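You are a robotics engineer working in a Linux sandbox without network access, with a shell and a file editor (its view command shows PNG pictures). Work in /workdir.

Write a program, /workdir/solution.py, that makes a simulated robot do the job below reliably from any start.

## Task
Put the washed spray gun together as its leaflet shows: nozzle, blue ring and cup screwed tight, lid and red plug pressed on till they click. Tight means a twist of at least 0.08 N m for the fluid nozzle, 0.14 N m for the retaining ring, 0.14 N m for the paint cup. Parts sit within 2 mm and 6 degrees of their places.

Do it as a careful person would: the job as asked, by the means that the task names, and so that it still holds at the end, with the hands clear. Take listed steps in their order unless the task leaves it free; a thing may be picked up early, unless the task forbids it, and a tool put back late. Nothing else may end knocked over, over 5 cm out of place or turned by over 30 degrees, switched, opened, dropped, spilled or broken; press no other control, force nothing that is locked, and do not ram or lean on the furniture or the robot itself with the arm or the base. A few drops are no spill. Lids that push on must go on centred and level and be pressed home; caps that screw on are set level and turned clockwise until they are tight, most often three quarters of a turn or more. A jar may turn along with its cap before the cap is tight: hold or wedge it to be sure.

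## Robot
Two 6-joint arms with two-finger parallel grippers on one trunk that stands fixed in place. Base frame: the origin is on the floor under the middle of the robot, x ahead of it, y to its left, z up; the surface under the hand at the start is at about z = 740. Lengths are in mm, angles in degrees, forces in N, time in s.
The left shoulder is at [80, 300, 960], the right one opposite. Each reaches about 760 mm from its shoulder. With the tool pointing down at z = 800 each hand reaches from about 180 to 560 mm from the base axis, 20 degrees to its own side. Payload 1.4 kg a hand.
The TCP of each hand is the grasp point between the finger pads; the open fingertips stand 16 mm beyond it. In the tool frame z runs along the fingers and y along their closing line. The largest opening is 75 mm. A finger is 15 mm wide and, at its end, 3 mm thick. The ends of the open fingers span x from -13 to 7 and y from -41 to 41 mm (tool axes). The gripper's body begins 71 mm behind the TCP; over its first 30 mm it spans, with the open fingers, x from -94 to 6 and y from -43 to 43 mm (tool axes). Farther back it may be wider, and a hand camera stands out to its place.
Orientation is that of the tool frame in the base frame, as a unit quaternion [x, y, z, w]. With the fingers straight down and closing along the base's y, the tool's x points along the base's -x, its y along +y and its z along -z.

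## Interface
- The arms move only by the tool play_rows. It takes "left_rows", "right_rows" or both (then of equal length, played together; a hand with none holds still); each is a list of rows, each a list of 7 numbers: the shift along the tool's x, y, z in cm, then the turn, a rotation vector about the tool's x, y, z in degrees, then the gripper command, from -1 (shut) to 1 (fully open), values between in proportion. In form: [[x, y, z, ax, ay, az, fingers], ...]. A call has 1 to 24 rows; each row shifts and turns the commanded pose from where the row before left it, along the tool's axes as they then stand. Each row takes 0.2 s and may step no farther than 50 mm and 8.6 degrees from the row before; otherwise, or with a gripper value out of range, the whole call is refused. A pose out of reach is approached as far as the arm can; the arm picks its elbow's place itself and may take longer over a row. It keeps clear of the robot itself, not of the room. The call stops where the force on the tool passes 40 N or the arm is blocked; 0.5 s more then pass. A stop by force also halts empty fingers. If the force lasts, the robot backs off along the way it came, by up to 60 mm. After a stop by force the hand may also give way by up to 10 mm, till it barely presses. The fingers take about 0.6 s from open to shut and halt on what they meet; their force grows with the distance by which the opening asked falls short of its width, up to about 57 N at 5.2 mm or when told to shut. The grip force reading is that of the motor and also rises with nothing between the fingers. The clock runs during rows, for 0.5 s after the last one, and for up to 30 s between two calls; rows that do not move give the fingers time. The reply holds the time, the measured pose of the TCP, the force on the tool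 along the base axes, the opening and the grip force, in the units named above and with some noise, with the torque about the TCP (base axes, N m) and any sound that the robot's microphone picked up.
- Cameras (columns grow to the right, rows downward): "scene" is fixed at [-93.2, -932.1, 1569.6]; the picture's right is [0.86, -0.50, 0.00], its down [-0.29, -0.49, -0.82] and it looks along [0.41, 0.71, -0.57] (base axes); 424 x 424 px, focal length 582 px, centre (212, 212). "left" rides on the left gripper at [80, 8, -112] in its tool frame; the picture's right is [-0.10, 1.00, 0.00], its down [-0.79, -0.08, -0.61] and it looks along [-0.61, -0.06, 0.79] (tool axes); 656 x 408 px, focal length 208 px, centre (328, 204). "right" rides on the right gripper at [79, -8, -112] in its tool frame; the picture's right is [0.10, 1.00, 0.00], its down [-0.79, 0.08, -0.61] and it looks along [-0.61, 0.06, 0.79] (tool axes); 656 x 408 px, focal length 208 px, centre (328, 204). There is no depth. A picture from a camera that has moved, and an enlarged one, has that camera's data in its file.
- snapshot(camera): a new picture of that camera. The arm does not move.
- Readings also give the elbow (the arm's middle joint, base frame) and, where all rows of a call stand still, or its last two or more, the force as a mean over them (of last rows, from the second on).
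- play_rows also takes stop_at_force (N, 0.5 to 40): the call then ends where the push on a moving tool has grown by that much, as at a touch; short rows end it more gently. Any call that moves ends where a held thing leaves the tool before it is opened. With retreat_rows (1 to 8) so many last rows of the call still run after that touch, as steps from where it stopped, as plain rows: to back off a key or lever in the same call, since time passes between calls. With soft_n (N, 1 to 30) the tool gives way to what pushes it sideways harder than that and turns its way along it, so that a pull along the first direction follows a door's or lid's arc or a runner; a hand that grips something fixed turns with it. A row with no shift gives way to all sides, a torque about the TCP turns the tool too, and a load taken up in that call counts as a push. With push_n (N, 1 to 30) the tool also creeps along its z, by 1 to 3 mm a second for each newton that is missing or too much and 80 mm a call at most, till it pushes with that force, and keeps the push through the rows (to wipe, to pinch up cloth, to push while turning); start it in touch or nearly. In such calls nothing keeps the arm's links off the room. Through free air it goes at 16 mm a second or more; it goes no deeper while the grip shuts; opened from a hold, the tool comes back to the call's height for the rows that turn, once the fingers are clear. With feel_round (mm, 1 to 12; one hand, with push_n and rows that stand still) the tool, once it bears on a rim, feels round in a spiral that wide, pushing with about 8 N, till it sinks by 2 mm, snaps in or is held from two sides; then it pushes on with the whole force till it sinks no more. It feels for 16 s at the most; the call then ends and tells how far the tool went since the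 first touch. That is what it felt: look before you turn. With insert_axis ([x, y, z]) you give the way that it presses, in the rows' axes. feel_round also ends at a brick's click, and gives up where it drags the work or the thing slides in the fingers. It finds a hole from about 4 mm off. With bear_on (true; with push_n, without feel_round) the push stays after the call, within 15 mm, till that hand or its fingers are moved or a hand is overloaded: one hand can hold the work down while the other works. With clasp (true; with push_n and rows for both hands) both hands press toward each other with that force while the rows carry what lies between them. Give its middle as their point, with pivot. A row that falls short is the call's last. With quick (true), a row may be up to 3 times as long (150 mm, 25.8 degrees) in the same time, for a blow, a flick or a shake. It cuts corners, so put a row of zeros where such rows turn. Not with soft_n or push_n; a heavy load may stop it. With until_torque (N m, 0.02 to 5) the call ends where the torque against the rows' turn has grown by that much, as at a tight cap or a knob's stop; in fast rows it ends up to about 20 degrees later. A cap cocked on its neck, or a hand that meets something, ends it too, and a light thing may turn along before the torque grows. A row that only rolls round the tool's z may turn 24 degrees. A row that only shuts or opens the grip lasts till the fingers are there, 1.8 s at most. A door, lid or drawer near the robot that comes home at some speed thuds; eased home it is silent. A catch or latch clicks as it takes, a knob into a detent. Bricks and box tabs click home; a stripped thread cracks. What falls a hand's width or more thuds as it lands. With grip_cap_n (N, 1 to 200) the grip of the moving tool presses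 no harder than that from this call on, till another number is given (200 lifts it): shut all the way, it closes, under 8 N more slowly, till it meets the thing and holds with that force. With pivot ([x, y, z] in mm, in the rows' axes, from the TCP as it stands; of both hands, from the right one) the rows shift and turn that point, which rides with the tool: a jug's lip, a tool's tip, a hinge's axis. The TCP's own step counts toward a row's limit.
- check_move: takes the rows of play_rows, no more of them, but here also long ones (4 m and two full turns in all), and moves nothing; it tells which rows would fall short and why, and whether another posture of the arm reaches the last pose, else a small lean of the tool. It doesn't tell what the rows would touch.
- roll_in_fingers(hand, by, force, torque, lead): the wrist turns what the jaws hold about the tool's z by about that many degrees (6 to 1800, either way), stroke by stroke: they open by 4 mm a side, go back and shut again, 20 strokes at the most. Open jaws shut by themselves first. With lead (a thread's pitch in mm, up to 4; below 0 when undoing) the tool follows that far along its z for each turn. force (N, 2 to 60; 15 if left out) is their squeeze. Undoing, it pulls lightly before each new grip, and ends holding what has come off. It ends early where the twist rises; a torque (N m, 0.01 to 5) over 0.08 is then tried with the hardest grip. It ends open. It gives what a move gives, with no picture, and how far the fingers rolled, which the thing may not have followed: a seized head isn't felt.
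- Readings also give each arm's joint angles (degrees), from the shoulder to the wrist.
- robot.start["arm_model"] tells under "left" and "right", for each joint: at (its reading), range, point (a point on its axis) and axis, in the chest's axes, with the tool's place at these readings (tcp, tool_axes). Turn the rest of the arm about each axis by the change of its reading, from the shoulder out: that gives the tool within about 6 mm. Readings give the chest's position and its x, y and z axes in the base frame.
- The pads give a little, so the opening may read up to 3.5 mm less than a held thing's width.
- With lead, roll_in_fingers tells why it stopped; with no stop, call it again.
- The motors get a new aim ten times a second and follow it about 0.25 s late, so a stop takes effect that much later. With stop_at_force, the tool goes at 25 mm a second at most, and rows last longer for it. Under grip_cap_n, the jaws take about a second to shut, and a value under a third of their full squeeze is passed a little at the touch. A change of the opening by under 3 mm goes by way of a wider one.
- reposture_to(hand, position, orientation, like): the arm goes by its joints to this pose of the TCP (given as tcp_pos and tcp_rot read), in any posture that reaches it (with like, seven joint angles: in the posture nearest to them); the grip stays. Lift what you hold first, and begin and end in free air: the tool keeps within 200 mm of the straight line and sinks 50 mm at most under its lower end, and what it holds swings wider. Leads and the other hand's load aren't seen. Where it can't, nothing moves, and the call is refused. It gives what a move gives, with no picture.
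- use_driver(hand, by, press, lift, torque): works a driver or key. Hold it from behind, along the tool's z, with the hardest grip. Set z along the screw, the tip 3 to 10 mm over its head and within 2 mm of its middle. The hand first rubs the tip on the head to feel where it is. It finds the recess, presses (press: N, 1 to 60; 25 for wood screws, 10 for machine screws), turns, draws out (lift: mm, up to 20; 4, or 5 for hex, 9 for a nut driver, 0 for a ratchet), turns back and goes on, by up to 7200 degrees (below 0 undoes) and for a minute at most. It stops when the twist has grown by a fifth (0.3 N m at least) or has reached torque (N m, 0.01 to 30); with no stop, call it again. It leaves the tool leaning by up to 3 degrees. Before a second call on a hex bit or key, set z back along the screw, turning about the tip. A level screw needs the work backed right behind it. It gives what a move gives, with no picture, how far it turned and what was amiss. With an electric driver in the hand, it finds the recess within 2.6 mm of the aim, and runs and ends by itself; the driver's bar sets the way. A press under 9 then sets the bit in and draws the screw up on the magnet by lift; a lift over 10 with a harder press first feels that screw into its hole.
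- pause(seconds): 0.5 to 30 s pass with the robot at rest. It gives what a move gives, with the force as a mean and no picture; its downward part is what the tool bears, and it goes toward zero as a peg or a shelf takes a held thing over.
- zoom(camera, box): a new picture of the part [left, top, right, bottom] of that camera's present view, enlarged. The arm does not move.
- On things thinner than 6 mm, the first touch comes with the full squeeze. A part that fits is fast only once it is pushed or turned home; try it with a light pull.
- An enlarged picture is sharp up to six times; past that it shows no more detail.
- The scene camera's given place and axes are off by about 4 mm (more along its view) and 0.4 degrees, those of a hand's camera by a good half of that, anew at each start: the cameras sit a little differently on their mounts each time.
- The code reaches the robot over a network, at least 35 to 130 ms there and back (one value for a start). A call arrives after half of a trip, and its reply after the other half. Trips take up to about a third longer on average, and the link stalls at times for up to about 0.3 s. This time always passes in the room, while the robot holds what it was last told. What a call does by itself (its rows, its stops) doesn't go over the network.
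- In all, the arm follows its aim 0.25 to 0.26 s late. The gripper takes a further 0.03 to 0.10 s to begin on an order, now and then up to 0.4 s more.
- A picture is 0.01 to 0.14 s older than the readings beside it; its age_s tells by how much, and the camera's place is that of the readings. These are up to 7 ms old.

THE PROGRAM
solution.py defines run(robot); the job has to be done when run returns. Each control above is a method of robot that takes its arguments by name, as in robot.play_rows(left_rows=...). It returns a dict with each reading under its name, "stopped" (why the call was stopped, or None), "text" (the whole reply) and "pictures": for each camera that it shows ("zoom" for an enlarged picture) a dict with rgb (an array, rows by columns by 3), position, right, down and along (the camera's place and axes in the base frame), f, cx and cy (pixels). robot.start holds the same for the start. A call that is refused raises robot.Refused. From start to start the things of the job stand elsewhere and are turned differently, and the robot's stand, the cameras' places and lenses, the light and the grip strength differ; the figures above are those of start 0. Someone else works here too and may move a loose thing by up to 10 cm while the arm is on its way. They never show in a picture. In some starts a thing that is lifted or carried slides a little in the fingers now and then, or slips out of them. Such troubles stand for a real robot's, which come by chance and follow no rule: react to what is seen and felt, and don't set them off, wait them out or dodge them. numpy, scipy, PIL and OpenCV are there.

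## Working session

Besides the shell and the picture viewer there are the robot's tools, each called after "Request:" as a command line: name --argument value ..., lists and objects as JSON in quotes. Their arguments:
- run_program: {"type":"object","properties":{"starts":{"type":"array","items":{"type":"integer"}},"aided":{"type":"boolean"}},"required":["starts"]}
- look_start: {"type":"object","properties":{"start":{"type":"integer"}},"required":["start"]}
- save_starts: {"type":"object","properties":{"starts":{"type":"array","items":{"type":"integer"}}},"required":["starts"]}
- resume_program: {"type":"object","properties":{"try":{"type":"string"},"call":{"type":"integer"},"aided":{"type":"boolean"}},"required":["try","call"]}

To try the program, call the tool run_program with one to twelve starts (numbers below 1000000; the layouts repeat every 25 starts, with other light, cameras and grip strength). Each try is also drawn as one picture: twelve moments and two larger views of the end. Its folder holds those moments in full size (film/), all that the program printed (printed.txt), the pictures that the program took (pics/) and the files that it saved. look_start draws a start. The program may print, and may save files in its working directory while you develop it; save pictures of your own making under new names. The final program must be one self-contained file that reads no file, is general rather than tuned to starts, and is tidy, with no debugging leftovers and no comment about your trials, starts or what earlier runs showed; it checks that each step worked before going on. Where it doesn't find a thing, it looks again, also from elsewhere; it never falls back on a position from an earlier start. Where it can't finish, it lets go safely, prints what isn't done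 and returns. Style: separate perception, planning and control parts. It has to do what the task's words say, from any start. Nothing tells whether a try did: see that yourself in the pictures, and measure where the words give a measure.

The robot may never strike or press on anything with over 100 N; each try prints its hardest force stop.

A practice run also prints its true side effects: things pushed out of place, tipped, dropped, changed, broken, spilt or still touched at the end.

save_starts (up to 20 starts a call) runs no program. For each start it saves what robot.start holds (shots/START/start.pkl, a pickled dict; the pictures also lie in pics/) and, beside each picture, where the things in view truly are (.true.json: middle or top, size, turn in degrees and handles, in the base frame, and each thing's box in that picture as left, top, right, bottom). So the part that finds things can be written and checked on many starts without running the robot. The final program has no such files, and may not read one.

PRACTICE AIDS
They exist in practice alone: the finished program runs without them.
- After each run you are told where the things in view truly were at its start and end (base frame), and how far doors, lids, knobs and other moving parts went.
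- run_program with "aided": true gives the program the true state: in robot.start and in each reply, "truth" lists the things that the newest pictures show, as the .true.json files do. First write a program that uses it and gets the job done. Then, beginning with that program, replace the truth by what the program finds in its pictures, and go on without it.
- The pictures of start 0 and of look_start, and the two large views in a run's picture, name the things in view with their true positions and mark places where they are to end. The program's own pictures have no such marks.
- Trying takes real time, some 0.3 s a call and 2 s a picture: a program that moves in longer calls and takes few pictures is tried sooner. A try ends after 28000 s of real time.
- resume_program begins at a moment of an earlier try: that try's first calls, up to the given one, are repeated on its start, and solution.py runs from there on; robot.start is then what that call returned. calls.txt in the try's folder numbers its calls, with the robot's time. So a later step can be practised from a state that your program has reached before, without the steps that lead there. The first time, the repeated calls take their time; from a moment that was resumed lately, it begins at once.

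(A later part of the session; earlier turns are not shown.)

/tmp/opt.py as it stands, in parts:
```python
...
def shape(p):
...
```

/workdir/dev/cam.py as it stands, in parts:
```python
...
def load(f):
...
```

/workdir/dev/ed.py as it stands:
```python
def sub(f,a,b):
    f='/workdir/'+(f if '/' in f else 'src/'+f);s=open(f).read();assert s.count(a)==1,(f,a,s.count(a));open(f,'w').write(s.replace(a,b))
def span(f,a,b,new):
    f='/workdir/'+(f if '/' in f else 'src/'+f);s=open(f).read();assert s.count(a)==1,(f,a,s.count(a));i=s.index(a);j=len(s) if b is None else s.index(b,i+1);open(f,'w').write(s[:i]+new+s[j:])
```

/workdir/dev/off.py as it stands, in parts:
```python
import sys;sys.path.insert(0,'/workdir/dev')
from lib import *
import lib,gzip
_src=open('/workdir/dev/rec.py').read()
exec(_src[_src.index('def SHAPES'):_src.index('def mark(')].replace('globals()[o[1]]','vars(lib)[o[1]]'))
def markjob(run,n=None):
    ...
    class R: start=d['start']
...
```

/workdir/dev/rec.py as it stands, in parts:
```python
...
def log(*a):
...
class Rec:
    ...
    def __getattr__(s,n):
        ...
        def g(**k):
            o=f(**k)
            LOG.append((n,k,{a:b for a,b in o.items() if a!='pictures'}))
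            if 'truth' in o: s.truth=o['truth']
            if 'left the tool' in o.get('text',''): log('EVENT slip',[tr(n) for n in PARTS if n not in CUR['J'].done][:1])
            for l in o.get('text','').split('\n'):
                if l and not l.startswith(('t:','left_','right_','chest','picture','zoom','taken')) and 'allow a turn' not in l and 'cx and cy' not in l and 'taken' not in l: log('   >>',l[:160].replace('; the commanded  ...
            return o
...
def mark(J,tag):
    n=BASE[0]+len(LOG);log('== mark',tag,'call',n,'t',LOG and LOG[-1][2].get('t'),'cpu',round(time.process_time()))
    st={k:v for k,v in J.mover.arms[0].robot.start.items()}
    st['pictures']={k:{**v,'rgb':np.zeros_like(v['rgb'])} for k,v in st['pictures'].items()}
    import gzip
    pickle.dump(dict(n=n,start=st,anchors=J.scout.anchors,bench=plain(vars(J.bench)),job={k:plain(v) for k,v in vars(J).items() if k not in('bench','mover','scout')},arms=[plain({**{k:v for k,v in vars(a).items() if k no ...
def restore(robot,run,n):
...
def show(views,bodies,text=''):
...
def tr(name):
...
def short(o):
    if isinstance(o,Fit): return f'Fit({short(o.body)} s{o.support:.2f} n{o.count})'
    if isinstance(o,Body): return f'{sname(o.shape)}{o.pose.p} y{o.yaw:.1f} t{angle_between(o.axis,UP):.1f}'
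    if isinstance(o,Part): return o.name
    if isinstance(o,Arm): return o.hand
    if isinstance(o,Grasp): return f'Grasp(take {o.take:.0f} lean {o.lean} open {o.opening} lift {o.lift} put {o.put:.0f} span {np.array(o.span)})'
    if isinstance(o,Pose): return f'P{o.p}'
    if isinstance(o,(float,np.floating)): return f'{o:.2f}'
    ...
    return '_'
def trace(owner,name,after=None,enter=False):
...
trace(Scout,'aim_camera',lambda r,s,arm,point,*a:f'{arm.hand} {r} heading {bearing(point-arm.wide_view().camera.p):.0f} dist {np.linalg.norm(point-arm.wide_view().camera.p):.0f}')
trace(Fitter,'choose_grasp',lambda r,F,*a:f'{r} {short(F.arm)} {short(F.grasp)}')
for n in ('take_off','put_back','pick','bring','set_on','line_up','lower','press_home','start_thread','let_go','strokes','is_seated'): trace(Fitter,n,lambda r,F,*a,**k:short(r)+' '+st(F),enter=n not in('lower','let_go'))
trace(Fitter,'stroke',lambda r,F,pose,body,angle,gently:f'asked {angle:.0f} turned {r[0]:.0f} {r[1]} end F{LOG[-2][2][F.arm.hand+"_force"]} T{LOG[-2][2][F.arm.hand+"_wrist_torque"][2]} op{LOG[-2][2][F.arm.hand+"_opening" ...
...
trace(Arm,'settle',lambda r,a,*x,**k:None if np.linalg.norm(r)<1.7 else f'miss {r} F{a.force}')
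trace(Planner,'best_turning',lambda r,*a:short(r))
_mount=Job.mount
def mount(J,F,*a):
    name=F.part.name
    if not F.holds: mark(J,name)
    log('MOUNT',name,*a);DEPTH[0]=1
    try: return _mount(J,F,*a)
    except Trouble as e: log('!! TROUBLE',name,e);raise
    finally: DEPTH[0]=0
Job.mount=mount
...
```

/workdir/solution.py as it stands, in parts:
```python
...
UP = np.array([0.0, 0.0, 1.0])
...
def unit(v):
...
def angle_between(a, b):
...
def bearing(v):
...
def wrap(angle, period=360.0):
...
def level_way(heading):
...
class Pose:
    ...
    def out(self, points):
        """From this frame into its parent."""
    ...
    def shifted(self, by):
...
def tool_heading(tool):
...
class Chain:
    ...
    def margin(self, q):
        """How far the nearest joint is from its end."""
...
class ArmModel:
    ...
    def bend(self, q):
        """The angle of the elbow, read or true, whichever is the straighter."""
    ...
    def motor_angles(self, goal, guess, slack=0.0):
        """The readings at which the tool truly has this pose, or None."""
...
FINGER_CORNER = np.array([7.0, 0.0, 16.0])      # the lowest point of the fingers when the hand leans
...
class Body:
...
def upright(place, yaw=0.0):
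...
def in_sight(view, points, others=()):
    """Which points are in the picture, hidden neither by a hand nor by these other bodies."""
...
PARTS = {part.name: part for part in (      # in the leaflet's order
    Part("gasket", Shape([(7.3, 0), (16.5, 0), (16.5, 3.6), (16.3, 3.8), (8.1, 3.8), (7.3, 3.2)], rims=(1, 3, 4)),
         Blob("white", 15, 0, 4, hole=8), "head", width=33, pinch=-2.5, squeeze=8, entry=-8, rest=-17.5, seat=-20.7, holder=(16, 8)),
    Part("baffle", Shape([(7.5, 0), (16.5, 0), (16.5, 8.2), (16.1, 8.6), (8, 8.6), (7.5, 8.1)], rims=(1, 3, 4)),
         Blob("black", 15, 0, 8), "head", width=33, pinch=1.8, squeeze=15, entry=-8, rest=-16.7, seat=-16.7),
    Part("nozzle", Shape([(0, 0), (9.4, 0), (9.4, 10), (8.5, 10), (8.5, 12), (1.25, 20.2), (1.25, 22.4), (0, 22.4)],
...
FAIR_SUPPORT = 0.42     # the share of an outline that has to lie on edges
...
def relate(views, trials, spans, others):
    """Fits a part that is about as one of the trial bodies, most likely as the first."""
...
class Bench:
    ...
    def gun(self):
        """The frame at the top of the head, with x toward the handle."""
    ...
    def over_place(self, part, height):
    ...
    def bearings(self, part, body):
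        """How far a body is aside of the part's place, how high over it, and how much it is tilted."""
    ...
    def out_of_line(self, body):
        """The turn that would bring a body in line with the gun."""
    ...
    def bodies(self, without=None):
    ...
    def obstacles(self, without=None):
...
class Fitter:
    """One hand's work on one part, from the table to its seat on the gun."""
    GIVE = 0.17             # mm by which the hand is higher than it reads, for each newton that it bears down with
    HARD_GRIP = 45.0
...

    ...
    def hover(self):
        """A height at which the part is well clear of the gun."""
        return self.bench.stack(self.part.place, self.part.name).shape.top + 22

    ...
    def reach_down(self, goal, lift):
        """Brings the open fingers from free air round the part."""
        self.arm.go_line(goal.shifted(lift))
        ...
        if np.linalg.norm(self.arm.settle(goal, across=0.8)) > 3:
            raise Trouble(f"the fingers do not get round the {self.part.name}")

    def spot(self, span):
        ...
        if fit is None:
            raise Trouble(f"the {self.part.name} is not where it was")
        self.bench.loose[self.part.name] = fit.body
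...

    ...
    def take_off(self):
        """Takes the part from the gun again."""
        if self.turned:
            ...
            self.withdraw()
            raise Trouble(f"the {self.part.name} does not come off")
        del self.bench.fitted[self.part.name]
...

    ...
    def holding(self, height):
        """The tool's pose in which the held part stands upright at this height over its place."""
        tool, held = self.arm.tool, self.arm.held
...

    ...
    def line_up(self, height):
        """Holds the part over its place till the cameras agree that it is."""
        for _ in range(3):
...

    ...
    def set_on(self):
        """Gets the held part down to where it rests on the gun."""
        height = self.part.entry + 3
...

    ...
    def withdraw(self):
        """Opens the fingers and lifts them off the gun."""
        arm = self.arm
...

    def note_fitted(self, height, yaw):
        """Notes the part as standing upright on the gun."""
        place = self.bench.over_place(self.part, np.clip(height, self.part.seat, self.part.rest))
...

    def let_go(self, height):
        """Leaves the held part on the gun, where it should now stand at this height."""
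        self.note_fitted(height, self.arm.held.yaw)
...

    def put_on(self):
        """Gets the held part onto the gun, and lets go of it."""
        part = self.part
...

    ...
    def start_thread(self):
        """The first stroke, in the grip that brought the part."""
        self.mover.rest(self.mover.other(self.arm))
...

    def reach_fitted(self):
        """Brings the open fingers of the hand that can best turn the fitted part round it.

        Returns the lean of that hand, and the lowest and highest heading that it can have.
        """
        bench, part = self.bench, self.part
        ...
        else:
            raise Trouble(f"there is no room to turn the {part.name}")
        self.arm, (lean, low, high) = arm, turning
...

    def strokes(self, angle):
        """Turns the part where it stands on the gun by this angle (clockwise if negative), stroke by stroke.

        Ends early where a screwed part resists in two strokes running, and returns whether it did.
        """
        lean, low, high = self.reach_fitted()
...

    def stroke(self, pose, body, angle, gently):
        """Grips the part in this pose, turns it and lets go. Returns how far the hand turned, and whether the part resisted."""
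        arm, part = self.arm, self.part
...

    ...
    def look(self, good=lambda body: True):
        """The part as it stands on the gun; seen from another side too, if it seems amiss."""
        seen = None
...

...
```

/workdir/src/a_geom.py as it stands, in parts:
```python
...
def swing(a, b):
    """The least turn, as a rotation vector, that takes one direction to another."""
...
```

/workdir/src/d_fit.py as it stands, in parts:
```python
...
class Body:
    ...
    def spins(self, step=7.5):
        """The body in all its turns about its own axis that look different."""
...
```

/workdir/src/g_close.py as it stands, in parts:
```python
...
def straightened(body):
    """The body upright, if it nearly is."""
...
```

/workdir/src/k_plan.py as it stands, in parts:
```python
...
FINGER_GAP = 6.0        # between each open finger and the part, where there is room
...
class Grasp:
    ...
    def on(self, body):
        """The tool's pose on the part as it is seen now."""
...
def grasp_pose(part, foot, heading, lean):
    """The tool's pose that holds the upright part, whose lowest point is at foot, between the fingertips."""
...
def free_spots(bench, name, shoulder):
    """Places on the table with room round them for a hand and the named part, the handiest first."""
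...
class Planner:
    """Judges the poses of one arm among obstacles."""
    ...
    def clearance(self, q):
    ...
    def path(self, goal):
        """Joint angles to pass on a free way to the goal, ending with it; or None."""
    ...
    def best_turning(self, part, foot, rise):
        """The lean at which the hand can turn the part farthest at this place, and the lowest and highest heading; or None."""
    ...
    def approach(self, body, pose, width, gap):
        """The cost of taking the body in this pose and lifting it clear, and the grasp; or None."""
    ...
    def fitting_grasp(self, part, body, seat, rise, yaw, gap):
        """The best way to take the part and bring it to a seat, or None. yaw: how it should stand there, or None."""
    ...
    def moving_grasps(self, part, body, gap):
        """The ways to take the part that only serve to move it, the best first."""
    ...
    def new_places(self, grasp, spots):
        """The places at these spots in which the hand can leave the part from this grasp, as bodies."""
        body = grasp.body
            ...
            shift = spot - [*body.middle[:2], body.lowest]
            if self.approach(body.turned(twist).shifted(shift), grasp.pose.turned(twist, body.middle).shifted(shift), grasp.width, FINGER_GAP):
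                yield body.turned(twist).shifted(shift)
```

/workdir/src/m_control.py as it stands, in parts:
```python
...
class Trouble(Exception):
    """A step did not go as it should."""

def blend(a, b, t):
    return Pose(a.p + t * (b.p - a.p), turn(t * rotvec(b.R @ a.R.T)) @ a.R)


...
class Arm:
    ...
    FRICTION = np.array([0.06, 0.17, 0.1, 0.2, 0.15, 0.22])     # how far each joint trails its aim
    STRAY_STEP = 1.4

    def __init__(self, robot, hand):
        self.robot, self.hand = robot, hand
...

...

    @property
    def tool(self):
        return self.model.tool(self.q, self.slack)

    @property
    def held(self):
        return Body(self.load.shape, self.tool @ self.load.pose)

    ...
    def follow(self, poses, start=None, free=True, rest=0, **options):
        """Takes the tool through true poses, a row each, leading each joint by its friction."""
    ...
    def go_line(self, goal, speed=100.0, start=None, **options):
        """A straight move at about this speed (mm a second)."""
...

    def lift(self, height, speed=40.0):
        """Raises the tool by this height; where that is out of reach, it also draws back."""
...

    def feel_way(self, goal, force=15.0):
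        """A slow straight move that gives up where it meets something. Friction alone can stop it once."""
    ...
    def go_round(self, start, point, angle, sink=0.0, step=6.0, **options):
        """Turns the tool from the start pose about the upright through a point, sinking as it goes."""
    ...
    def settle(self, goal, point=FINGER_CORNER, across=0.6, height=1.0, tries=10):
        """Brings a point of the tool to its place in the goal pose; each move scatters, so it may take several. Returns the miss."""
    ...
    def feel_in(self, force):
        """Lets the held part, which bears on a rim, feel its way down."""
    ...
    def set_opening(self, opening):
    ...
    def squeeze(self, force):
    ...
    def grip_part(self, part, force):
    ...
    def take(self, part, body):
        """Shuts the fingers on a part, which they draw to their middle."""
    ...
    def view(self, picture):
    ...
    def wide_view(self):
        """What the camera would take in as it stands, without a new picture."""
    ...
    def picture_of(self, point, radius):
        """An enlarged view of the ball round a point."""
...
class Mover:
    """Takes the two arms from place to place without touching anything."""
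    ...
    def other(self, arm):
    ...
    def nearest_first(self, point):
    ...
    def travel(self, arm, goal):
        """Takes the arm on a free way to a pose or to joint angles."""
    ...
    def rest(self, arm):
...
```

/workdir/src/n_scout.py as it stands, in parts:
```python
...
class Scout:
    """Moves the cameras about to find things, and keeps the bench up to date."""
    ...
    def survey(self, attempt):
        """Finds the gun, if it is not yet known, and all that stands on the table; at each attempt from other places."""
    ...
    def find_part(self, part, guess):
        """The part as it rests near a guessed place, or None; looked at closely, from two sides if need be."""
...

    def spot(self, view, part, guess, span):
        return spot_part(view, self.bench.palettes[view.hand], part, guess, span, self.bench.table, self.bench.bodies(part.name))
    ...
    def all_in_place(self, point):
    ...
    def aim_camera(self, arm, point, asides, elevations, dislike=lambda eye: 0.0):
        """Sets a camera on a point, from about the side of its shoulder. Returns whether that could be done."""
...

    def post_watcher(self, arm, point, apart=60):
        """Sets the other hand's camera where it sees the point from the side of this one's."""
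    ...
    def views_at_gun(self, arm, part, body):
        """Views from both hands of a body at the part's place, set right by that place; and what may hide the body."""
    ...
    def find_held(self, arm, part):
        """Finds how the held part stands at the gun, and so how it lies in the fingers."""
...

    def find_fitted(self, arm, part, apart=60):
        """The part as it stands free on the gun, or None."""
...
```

```bash
cd /workdir; cat > src/o_fitter.py <<'E'


# =====================================================================================
# Control: fitting a part
# =====================================================================================

class Fitter:
    """One hand's work on one part, from the table to its seat on the gun."""
    HARD_GRIP = 45.0
    THREAD_TURNS = 3.0

    def __init__(self, mover, scout, bench, part):
        self.mover, self.scout, self.bench, self.part = mover, scout, bench, part
        self.arm, self.grasp = mover.nearest_first(self.seat)[0], None
        self.origin = None      # the tool's pose where it took the part from the table
        self.at_gun = False     # whether the hand has brought the part over its place
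        self.turned = 0.0       # how far the part has been screwed on

    @property
    def holds(self):
        return self.arm.load is not None

    @property
    def seat(self):
        return self.bench.over_place(self.part, self.part.seat)

    @property
    def hover(self):
        """A height at which the part is well clear of the gun."""
        return self.bench.stack(self.part.place, self.part.name).shape.top + 22

    def planner(self, arm):
        return Planner(arm, self.bench.obstacles(self.part.name))

    # ---- taking

    def way_to_gun(self, body):
        """A hand and its grasp, with which the part can be taken from there to the gun; or None."""
        bench, part = self.bench, PARTS[self.part.name]
        self.part = part = replace(part, pinch=max(part.pinch, bench.table + 1 - body.lowest))
        yaw = bearing(bench.gun.R[:, 0]) if part.lined_up else None
        for arm, gap in itertools.product(self.mover.nearest_first(body.middle), (FINGER_GAP, 3.5)):
            if grasp := self.planner(arm).fitting_grasp(part, body, self.seat, self.hover - part.seat, yaw, gap):
                return arm, grasp
        return None

    def way_to_move(self, body):
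        """A hand, its grasp, and its pose at a place from which the part can be taken to the gun; or None."""
        for gap, arm in itertools.product((FINGER_GAP, 3.5, 2.0), self.mover.nearest_first(body.middle)):
            planner, spots = self.planner(arm), free_spots(self.bench, self.part.name, arm.chain.shoulder)
            for grasp in planner.moving_grasps(self.part, body, gap)[:3]:
                for place, pose in itertools.islice(planner.new_places(grasp, spots), 7):
                    if self.way_to_gun(place):
                        return arm, grasp, pose
        return None

    def reach_down(self, goal, lift):
        """Brings the open fingers from free air round the part."""
        self.arm.go_line(goal.shifted(lift))
        self.arm.feel_way(goal.shifted(unit(lift) * 3))
        if np.linalg.norm(self.arm.settle(goal, across=0.8)) > 3:
            raise Trouble(f"the fingers do not get round the {self.part.name}")

    def spot(self, span):
        body = self.bench.loose[self.part.name]
        fit = self.scout.spot(self.arm.picture_of(body.middle, body.shape.reach + span + 4), self.part, body, span)
        if fit is None:
            raise Trouble(f"the {self.part.name} is not where it was")
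        self.bench.loose[self.part.name] = fit.body
        return fit.body

    def pick(self, arm, grasp):
        self.arm, self.grasp = arm, grasp
        self.mover.rest(self.mover.other(arm))
        arm.set_opening(grasp.opening)
        self.mover.travel(arm, grasp.pose.shifted(grasp.lift))
        self.reach_down(grasp.on(self.spot(8)), grasp.lift)
        body = self.spot(2)
        arm.settle(grasp.on(body), across=0.8)
        arm.take(replace(self.part, width=grasp.width), body)
        del self.bench.loose[self.part.name]
        self.origin = arm.tool
        arm.feel_way(arm.raised(16))
        arm.go_line(self.origin.shifted(grasp.lift + UP * 16), 60)

    def lay_down(self, pose):
        """Leaves the held part on the table, with the tool in about this pose."""
        arm, lift = self.arm, self.grasp.lift[2]
        arm.model.trim, self.at_gun = np.zeros(3), False
        self.mover.travel(arm, pose.shifted(UP * lift))
        arm.go_line(pose.shifted(UP * 20), 40)
        arm.settle(pose.shifted(UP * 20), across=1.0, height=2.0)
        arm.touch_down(pose.shifted(-4 * UP))
        self.bench.loose[self.part.name] = straightened(arm.held)
        arm.set_opening(self.grasp.opening)
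        arm.lift(lift)

    def grip_fitted(self):
        """Takes hold of the part where it stands on the gun."""
        _, low, high = self.reach_fitted()
        body = self.bench.fitted[self.part.name]
        self.arm.take(self.part, body)
        self.grasp = Grasp(body, self.arm.tool, self.part.width, self.part.width + 2 * FINGER_GAP, 50 * UP, (low + high) / 2, (low, high))
        self.origin = None

    def take_off(self):
        """Takes the part from the gun again."""
        if self.turned:
            self.strokes(self.turned + 60)
        self.grip_fitted()
        if self.part.fit == "press":
            self.arm.squeeze(self.HARD_GRIP)
        self.arm.go_line(self.arm.raised(self.hover - 16 - self.height), 15, free=False, stop_at_force=25)
        if self.height < self.part.rest + 5:
            self.withdraw()
            raise Trouble(f"the {self.part.name} does not come off")
        del self.bench.fitted[self.part.name]
        self.turned, self.at_gun = 0.0, True

    # ---- setting on

    def holding(self, height):
        """The tool's pose in which the held part stands upright at this height over its place."""
        tool, held = self.arm.tool, self.arm.held
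        level = swing(held.axis, UP)
        tool = tool.turned(level, held.pose.p)
        heading = self.grasp.put
        if self.part.lined_up:
            wanted = tool_heading(tool) + self.bench.out_of_line(held.turned(level))
            heading = np.clip(heading + wrap(wanted - heading, 180), *self.grasp.span)
        tool = tool.turned(UP * wrap(heading - tool_heading(tool)), held.pose.p)
        return tool.shifted(self.bench.over_place(self.part, height) - held.pose.p)

    @property
    def height(self):
        return self.bench.bearings(self.part, self.arm.held)[1] + self.arm.give

    def bring(self):
        self.mover.travel(self.arm, self.holding(self.hover))
        self.scout.post_watcher(self.arm, self.bench.over_place(self.part, self.hover - 22))
        self.scout.find_held(self.arm, self.part)
        self.at_gun = True
        self.arm.settle(self.holding(self.hover - 16), self.arm.load.pose.p, across=1.0, height=2.0)

    def line_up(self, height):
        """Holds the part over its place till the cameras agree that it is."""
        for _ in range(3):
            self.arm.settle(self.holding(height), self.arm.load.pose.p)
            self.scout.find_held(self.arm, self.part)
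            aside, _, tilt = self.bench.bearings(self.part, self.arm.held)
            if aside < 1.3 and tilt < 2:
                return

    def lower(self):
        """Lowers the part to where it rests, feeling round where it meets a rim."""
        part = self.part
        for _ in range(3):
            self.arm.touch_down(self.holding(part.rest - 2.5 * (part.pinch > 0)))
            jam = self.height
            if jam < part.rest + min(3.2, 0.55 * (part.entry - part.rest)):
                return
            self.arm.feel_in(8 if part.fit == "press" else 5)
            if self.height > jam - 1.5:
                return

    def set_on(self):
        """Gets the held part down to where it rests on the gun."""
        arm, part = self.arm, self.part
        for _ in range(3):
            self.line_up(part.entry + 3)
            self.lower()
            self.scout.find_held(arm, part)
            _, reached, tilt = self.bench.bearings(part, arm.held)
            if reached < part.rest + 2.2 and tilt < 5:
                return
            arm.go_line(arm.raised(self.hover - 16 - reached), 20, free=False, stop_at_force=20)
            self.scout.find_held(arm, part)
        raise Trouble(f"the {part.name} does not go on")

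    def press_home(self):
        """Presses till the part clicks, and eases off without ever pulling."""
        arm, top = self.arm, self.arm.tool
        arm.squeeze(self.HARD_GRIP)
        depth = max(arm.force[2], 0) / 2
        while not arm.clicked and arm.force[2] < 28 and depth < 25:
            depth += 2
            arm.follow([top.shifted(-UP * depth)], free=False, rest=2)
        while arm.force[2] > 13 and depth > 0:
            depth -= 1.5
            arm.follow([top.shifted(-UP * depth)], free=False)

    def withdraw(self):
        """Opens the fingers and lifts them off the gun."""
        arm = self.arm
        arm.set_opening(self.part.width + 2 * FINGER_GAP)
        stack = self.bench.stack(self.part.place)
        arm.lift(stack.pose.p[2] + stack.shape.top + 20 - arm.tool.out(FINGER_CORNER)[2])

    def note_fitted(self, height, yaw):
        """Notes the part as standing upright on the gun."""
        place = self.bench.over_place(self.part, np.clip(height, self.part.seat, self.part.rest))
        self.bench.fitted[self.part.name] = Body(self.part.shape, upright(place, yaw))
        self.at_gun = False

    def let_go(self, height):
        """Leaves the held part on the gun, where it should now stand at this height."""
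        self.note_fitted(height, self.arm.held.yaw)
        self.withdraw()

    def put_on(self):
        """Gets the held part onto the gun, and lets go of it."""
        part = self.part
        self.bring()
        self.arm.clicked = False
        self.set_on()
        if part.fit == "press":
            self.press_home()
        else:
            self.arm.ease_off()
        if part.fit == "screw":
            self.start_thread()
        self.let_go(part.rest if part.fit == "screw" else part.seat)

    def fasten(self):
        """Screws the part tight, or presses it again if it has not clicked. Returns whether it is fast."""
        if self.part.fit == "screw":
            return self.strokes(-5 * 360)
        if self.part.fit == "press" and not self.arm.clicked:
            self.grip_fitted()
            self.press_home()
            self.let_go(self.part.seat)
        return self.part.fit == "set" or self.arm.clicked

    # ---- turning

    def start_thread(self):
        """The first stroke, in the grip that brought the part."""
        self.mover.rest(self.mover.other(self.arm))
        start = self.holding(self.part.rest - 1.5)
        self.turned = tool_heading(start) - self.grasp.span[0]
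        self.arm.go_round(start, self.arm.held.pose.p, -self.turned, free=False, until_torque=self.part.torque)
        self.arm.ease_off()

    def reach_fitted(self):
        """Brings the open fingers of the hand that can best turn the fitted part round it.

        Returns the lean of that hand, and the lowest and highest heading that it can have.
        """
        bench, part = self.bench, self.part
        lift = UP * (bench.stack(part.place).shape.top + 20 - part.seat - part.pinch)
        for arm in self.mover.nearest_first(self.seat):
            if turning := self.planner(arm).best_turning(part, self.seat, lift[2]):
                break
        else:
            raise Trouble(f"there is no room to turn the {part.name}")
        self.arm, (lean, low, high) = arm, turning
        self.mover.rest(self.mover.other(arm))
        arm.set_opening(part.width + 2 * FINGER_GAP)
        self.mover.travel(arm, grasp_pose(part, self.seat, (low + high) / 2, lean).shifted(lift))
        bench.fitted[part.name] = body = self.look()
        if bench.bearings(part, body)[1] < part.rest + 2:
            self.note_fitted(bench.bearings(part, body)[1], body.yaw)
        self.mover.rest(self.mover.other(arm))
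        foot, middle = bench.fitted[part.name].pose.p, (low + high) / 2
        self.reach_down(grasp_pose(part, foot, middle + part.by_flats * wrap(body.yaw - middle, 60), lean), lift + self.seat - foot)
        return turning

    def strokes(self, angle):
        """Turns the part where it stands on the gun by this angle (clockwise if negative), stroke by stroke.

        Ends early where a screwed part resists in two strokes running, and returns whether it did.
        """
        lean, low, high = self.reach_fitted()
        arm, part = self.arm, self.part
        way, end, resisted = np.sign(angle), tool_heading(arm.tool), 0
        while angle * way > 0.5 and resisted < 2:
            body = self.bench.fitted[part.name]
            stroke = min(angle * way, high - low)
            start = (low + high) / 2 - way * stroke / 2
            start += part.by_flats * way * ((way * (body.yaw - start) + 5) % 60 - 5)
            pose = grasp_pose(part, body.pose.p, start, lean)
            arm.go_round(grasp_pose(part, body.pose.p, end, lean), body.pose.p, start - end, step=8)
            arm.settle(pose, across=1.0, height=1.2)
            asked = np.clip(start + way * stroke, low, high) - start
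            turned, resists = self.stroke(pose, body, asked, gently=resisted > 0)
            resisted = (resisted + 1 if abs(turned) < 30 else 1) if resists else 0
            angle, end = angle - (way * max(way * turned, 20) if part.fit == "screw" else angle), start + turned
        self.withdraw()
        self.mover.travel(arm, arm.tool.turned(UP * ((low + high) / 2 - tool_heading(arm.tool)), self.seat))
        return resisted == 2

    def stroke(self, pose, body, angle, gently):
        """Grips the part in this pose, turns it and lets go. Returns how far the hand turned, and whether the part resisted."""
        arm, part = self.arm, self.part
        screwed, height = part.fit == "screw", self.bench.bearings(part, body)[1]
        lead = screwed * (part.rest - part.seat) / self.THREAD_TURNS / 360
        arm.grip_part(part, self.HARD_GRIP if screwed else part.squeeze)
        before = tool_heading(arm.tool)
        stopped = arm.go_round(pose, body.pose.p, angle, -lead * angle, step=3 if gently else 6, free=False,
                               until_torque=(part.torque or 0.3) * (2 if angle > 0 else 1))
        turned = wrap(tool_heading(arm.tool) - before)
        self.turned = max(self.turned - screwed * turned, 0.0)
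        arm.set_opening(part.width + 2 * FINGER_GAP)
        self.note_fitted(height + lead * turned, tool_heading(arm.tool) if part.by_flats else body.yaw + turned)
        return turned, "torque" in (stopped or "")

    # ---- checking

    def look(self, good=lambda body: True):
        """The part as it stands on the gun; seen from another side too, if it seems amiss."""
        seen = None
        for apart in (60, 40, 80):
            seen = self.scout.find_fitted(self.arm, self.part, apart) or seen
            if seen and good(seen):
                break
        if seen is None:
            raise Missing(self.part.name)
        return seen

    def sits(self, body):
        part = self.part
        aside, height, tilt = self.bench.bearings(part, body)
        proud = 0.9 * (part.rest - part.seat) if part.fit == "press" else 1.7
        return aside < 2.6 and -1.7 < height - part.seat < proud and tilt < 4.5

    def is_seated(self):
        part, body = self.part, self.look(self.sits)
        self.bench.fitted[part.name] = body
        if self.sits(body):
            loosely = part.fit == "set" and self.bench.bearings(part, body)[0] > 0.8
            self.bench.fitted[part.name] = Body(part.shape, upright([*(body.pose.p if loosely else self.seat)[:2], self.seat[2]], body.yaw))
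        return self.sits(body)
E
cat > src/p_job.py <<'E'


# =====================================================================================
# The job
# =====================================================================================

class Job:
    ATTEMPTS = 8

    def __init__(self, robot):
        self.bench = Bench(table=740.0)
        self.mover = Mover(robot, self.bench)
        self.scout = Scout(self.mover, self.bench)
        self.mishaps = (Trouble, robot.Refused, ValueError)
        self.done = []

    def fitter(self, name):
        return Fitter(self.mover, self.scout, self.bench, PARTS[name])

    def carry_out(self):
        for name in PARTS:
            if name not in self.done:
                if not self.keep_trying(self.fitter(name)):
                    break
                self.done.append(name)
        if len(self.done) == len(PARTS):
            self.try_to("line up the air cap", self.line_up_cap, 3.5)
        else:
            print("Not fitted:", ", ".join(name for name in PARTS if name not in self.done))
        self.try_to("take the hands away", self.clear_hands)

    def try_to(self, what, step, *arguments):
        """Returns whether the step worked, and says why if not."""
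        try:
            step(*arguments)
            return True
        except self.mishaps as mishap:
            print(f"Could not {what}: {mishap}")
            return False

    def keep_trying(self, fitter):
        """Returns whether the part could be fitted; if not, the hand is empty."""
        name = fitter.part.name
        for attempt in range(self.ATTEMPTS):
            if attempt:
                self.try_to("get clear", self.recover, fitter, attempt)
            if self.try_to(f"fit the {name}", self.mount, fitter, attempt):
                return True
        if fitter.holds and not (fitter.origin and self.try_to(f"put the {name} back", fitter.lay_down, fitter.origin)):
            self.try_to(f"let go of the {name}", fitter.withdraw)
        return False

    def mount(self, fitter, attempt):
        """Takes the part from wherever it is to its seat."""
        name = fitter.part.name
        if not fitter.holds and name not in self.bench.fitted:
            self.fetch(fitter, attempt)
        if fitter.holds:
            fitter.put_on()
        try:
            if name == "ring":
                self.line_up_cap(2.0)
            if not (fitter.fasten() and fitter.is_seated()):
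                fitter.take_off()
                raise Trouble("it did not get to its seat")
            if name in ("air cap", "ring"):
                self.line_up_cap(2.0)
        except Missing as missing:
            if missing.name == name:
                del self.bench.fitted[name]
            raise

    def fetch(self, fitter, attempt):
        """Gets the part into a hand. One that no hand can take to the gun as it rests is laid elsewhere first."""
        bench, name = self.bench, fitter.part.name
        if name not in bench.loose or not self.scout.all_in_place(bench.loose[name].pose.p):
            self.scout.survey(attempt)
        if name not in bench.loose:
            fitter.at_gun = bool(bench.places)
            raise Trouble("it is not to be seen")
        way = fitter.way_to_gun(bench.loose[name])
        if way is None and (move := fitter.way_to_move(bench.loose[name])):
            fitter.pick(*move[:2])
            fitter.lay_down(move[2])
            way = self.scout.find_again(name) and fitter.way_to_gun(bench.loose[name])
        if not way:
            raise Trouble("no hand can take it")
        fitter.pick(*way)

    def line_up_cap(self, within):
        """Turns the air cap till its horns are in line with the gun."""
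        fitter = self.fitter("air cap")
        fitter.part = replace(fitter.part, pinch=14)
        for _ in range(5):
            self.scout.face_gun(fitter.arm, fitter.seat)
            if not fitter.is_seated():
                raise Trouble("the air cap is not seated")
            angle = self.bench.out_of_line(self.bench.fitted["air cap"])
            if abs(angle) < within:
                return
            fitter.strokes(angle)
            within += 0.4
        raise Trouble("the air cap does not stay in line")

    def clear_hands(self):
        for arm in self.mover.arms:
            if self.mover.planner(arm).clearance(arm.q) < 10 or arm.grip == -1:
                arm.set_opening(arm.opening + 10)
                arm.lift(40)
        for arm in self.mover.arms:
            self.mover.rest(arm)

    def recover(self, fitter, attempt):
        """After some trouble: gets the hands into free air, and forgets what may no longer be so."""
        arm, part = fitter.arm, fitter.part
        if fitter.holds:
            if self.mover.planner(arm).clearance(arm.q) < 10:
                arm.lift(25, 20)
            self.mover.rest(self.mover.other(arm))
            if fitter.grasp.span and (attempt % 3 or not fitter.origin):
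                return
            fitter.lay_down(fitter.origin)      # for a fresh grip
        self.bench.loose.pop(part.name, None)
        if fitter.at_gun:                       # it may have fallen onto its place
            fitter.note_fitted(part.rest, 0.0)
            self.clear_hands()
            self.scout.face_gun(arm, fitter.seat)
            if not self.scout.find_fitted(arm, part, surely=True):
                del self.bench.fitted[part.name]
        else:
            self.clear_hands()


def run(robot):
    Job(robot).carry_out()
E
cat > /tmp/e4.py <<'E'
import sys;sys.path.insert(0,'/workdir/dev')
from ed import *
sub('k_plan.py','''in which the hand can leave the part from this grasp, as bodies."""''','''in which the hand can leave the part from this grasp, as (body, the tool's pose)."""''')
sub('k_plan.py','''            if self.approach(body.turned(twist).shifted(shift), grasp.pose.turned(twist, body.middle).shifted(shift), grasp.width, FINGER_GAP):
                yield body.turned(twist).shifted(shift)
''','''            place = body.turned(twist).shifted(shift), grasp.pose.turned(twist, body.middle).shifted(shift)
            if self.approach(*place, grasp.width, FINGER_GAP):
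                yield place
''')
sub('m_control.py','''def blend(''','''class Missing(Trouble):
    """A part is not on the gun where it should be."""

    def __init__(self, name):
        super().__init__(f"the {name} is not on the gun")
        self.name = name


def blend(''')
sub('m_control.py','''    STRAY_STEP = 1.4
''','''    STRAY_STEP = 1.4
    GIVE = 0.17         # mm by which the hand is higher than it reads, for each newton that it bears down with
''')
sub('m_control.py','''    @property
    def held(self):''','''    @property
    def give(self):
        return self.GIVE * max(self.force[2], 0)

    @property
    def held(self):''')
span('m_control.py','    def lift(self','    def feel_way','''    def raised(self, height):
        """The tool's pose at this height over where it is; where that is out of reach, also drawn back."""
        for slant in (0.0, 0.4, 0.8, 1.5):
            goal = self.tool.shifted(height * (UP - slant * level_way(tool_heading(self.tool))))
            q = self.model.motor_angles(goal, self.q)
            if q is not None and self.chain.margin(q) > 2 and self.model.bend(q) > 29:
                break
        return goal

    def lift(self, height, speed=40.0):
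        self.go_line(self.raised(height), speed)

    def touch_down(self, goal):
        """Lowers the tool step by step to the goal, or till it bears on something."""
        left, behind = self.tool.p[2] + self.give - goal.p[2], 0.0
        while left > 0 and (self.force[2] < 4.5 or behind < 1.2):
            start, left = goal.shifted(UP * left), max(left - 2.5, 0)
            stopped = self.go_line(goal.shifted(UP * left), 10, start=start, free=False, stop_at_force=15)
            behind = self.tool.p[2] + self.give - goal.p[2] - left
            if stopped and behind > 2:
                return

    def ease_off(self):
        """Stops bearing down."""
        for _ in range(3):
            if self.force[2] > 4:
                self.follow([self.tool.shifted(UP * self.give)], free=False)

''')
sub('n_scout.py','''    def spot(self''','''    def find_again(self, name):
        """Looks for a loose part about where it was. Returns whether it is there."""
        body = self.find_part(PARTS[name], self.bench.loose[name].middle - PARTS[name].shape.middle)
        if body:
            self.bench.loose[name] = body
        return body is not None

    def spot(self''')
sub('n_scout.py','''    def post_watcher(''','''    def face_gun(self, arm, point):
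        """Sees to it that a hand's camera has a point of the gun well in view."""
        wide = arm.wide_view()
        line = point - wide.camera.p
        if np.linalg.norm(line) > 300 or angle_between(line, -UP) < 45 or not in_sight(wide, point + 15 * np.vstack([np.eye(3), -np.eye(3)])).all():
            self.mover.rest(self.mover.other(arm))
            if not self.aim_camera(arm, point, (-10, 0, 10), (25, 35)):
                raise Trouble("the hand finds no place to look from")

    def post_watcher(''')
span('n_scout.py','    def find_fitted(',None,'''    def find_fitted(self, arm, part, apart=60, surely=False):
        """The part as it stands free on the gun, or None. surely: it takes more to be believed."""
        body = self.bench.fitted[part.name]
        self.post_watcher(arm, body.middle, apart)
        views, others = self.views_at_gun(arm, part, body)
        fit = relate(views, body.spins(), (3, 3, part.entry - part.seat + 2), others)
        return fit.body if fit.support > (GOOD_SUPPORT if surely else FAIR_SUPPORT) else None
''')
f='dev/rec.py'
sub(f,"""f'Grasp(take {o.take:.0f} lean {o.lean} open {o.opening} lift {o.lift} put {o.put:.0f} span {np.array(o.span)})'""","""f'Grasp({short(o.body)} take {tool_heading(o.pose):.0f} lean {np.degrees(np.arctan2(o.pose.R[:,2]@level_way(tool_heading(o.pose)),-o.pose.R[2,2])):.0f} open {o.opening} lift {o.lift} put {o.put:.0f} span {np.array(o.span).round()})'""")
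sub(f,"""trace(Fitter,'choose_grasp',lambda r,F,*a:f'{r} {short(F.arm)} {short(F.grasp)}')""","""for n in ('way_to_gun','way_to_move'): trace(Fitter,n,lambda r,F,*a:short(r))
trace(None,'spot_fallen',lambda r,views,pal,part,place,*a:(show(views,[r.body] if r else [],part.name+' fallen'),f'{part.name} {place} {short(r)} '+(f'h{bearing(r.body.axis):.0f} ' if r else '')+tr(part.name))[1])
trace(Arm,'feel_in',lambda r,a,*x:f'F{a.force}')""")
sub(f,"""('take_off','put_back','pick',""","""('take_off','lay_down','grip_fitted','pick',""")
sub(f,"""trace(Planner,'best_turning'""","""trace(Job,'recover',enter=True)
trace(Planner,'best_turning'""")
sub(f,"""    except Trouble as e: log('!! TROUBLE',name,e);raise""","""    except Trouble as e: log('!! TROUBLE',name,e);raise
    except Exception: log('!! Error',traceback.format_exc());raise""")
sub(f,"if k not in('bench','mover','scout')}","if k not in('bench','mover','scout','mishaps')}")
sub(f,"    if not F.holds: mark(J,name)","    if not F.holds and name not in J.bench.fitted: mark(J,name)")
sub(f,"""'allow a turn' not in l""","""'allow a turn' not in l and 'first touch' not in l""")
E
python3 /tmp/e4.py; sh build.sh; python3 -m pyflakes solution.py 2>/dev/null | head; cat > /tmp/t.py <<'E'
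import sys;sys.path.insert(0,'/workdir/dev')
from off import *
J=markjob('35_28');b=J.bench;off=np.array([475,-60,921])-b.places['head'].pose.p;print(off,b.table)
for n in ('baffle','nozzle','air cap'): b.loose.pop(n,None);b.fitted[n]=Body(PARTS[n].shape,upright(b.over_place(PARTS[n],PARTS[n].seat)))
b.clutter=[c for c in b.clutter if np.linalg.norm(c.pose.p[:2]-[710,126])>40]
for x in (698,702,705,708,711):
    b.loose['ring']=body=Body(PARTS['ring'].shape,upright([x,126,b.table]));F=J.fitter('ring');t=time.time()
    w=F.way_to_gun(body);m=F.way_to_move(body)
    print(x,w and w[0].hand,m and (m[0].hand,angle_between(m[1].pose.R[:,2],-UP),tool_heading(m[1].pose),m[1].lift,m[2].p),time.time()-t)
E
python3 /tmp/t.py
```

```text
Traceback (most recent call last):
  File "/tmp/t.py", line 3, in <module>
    J=markjob('35_28');b=J.bench;off=np.array([475,-60,921])-b.places['head'].pose.p;print(off,b.table)
  File "/workdir/dev/off.py", line 10, in markjob
    J=Job(R);vars(J.bench).update(unplain(d['bench']));J.scout.anchors=d['anchors'];J.done=d['job']['done']
  File "/workdir/src/p_job.py", line 14, in __init__
    self.mishaps = (Trouble, robot.Refused, ValueError)
                             ^^^^^^^^^^^^^
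AttributeError: type object 'R' has no attribute 'Refused'
```

```bash
cd /workdir && ls && wc -l src/*.py && cat build.sh && cat dev/off.py && cat /tmp/t.py
```

```text
build.sh
cache
dev
old
pics
runs
shots
solution.py
src
start0
   300 src/a_geom.py
   142 src/b_calib.py
    84 src/c_table.py
   320 src/d_fit.py
   117 src/e_parts.py
   155 src/f_survey.py
   100 src/g_close.py
    51 src/h_bench.py
   330 src/k_plan.py
   316 src/m_control.py
   224 src/n_scout.py
   332 src/o_fitter.py
   135 src/p_job.py
  2606 total
cd /workdir
if [ "$1" = final ]; then cat src/*.py > solution.py; else cat src/*.py dev/rec.py ${1:-dev/x.py} > solution.py; fi
python3 -c "import ast;ast.parse(open('/workdir/solution.py').read())"
import sys;sys.path.insert(0,'/workdir/dev')
from lib import *
import lib,gzip
_src=open('/workdir/dev/rec.py').read()
exec(_src[_src.index('def SHAPES'):_src.index('def mark(')].replace('globals()[o[1]]','vars(lib)[o[1]]'))
def markjob(run,n=None):
    fs=sorted(glob.glob(rundir(run)+'/mark_*.pkl'),key=lambda f:int(f.split('_')[-1][:-4]))
    d=pickle.load(gzip.open(fs[1] if n is None else rundir(run)+f'/mark_{n}.pkl','rb'))
    class R: start=d['start']
    J=Job(R);vars(J.bench).update(unplain(d['bench']));J.scout.anchors=d['anchors'];J.done=d['job']['done']
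    for a,v in zip(J.mover.arms,d['arms']):
        v=unplain(v);a.model.params=v.pop('params');a.model.stand=v.pop('stand');a.model.trim=v.pop('trim');vars(a).update(v)
    return J
def getviews(run,keep):
    D,V=loadrun(run,False);out=[]
    for v,d in zip(V,D['views']):
        if keep(v):
            v.rgb=np.array(Image.open(v.file).convert('RGB'));v.foreign=d['foreign'] and (Pose(*d['foreign'][:2]),d['foreign'][2]);out.append(v)
    return out
import sys;sys.path.insert(0,'/workdir/dev')
from off import *
J=markjob('35_28');b=J.bench;off=np.array([475,-60,921])-b.places['head'].pose.p;print(off,b.table)
for n in ('baffle','nozzle','air cap'): b.loose.pop(n,None);b.fitted[n]=Body(PARTS[n].shape,upright(b.over_place(PARTS[n],PARTS[n].seat)))
b.clutter=[c for c in b.clutter if np.linalg.norm(c.pose.p[:2]-[710,126])>40]
for x in (698,702,705,708,711):
    b.loose['ring']=body=Body(PARTS['ring'].shape,upright([x,126,b.table]));F=J.fitter('ring');t=time.time()
    w=F.way_to_gun(body);m=F.way_to_move(body)
    print(x,w and w[0].hand,m and (m[0].hand,angle_between(m[1].pose.R[:,2],-UP),tool_heading(m[1].pose),m[1].lift,m[2].p),time.time()-t)
```

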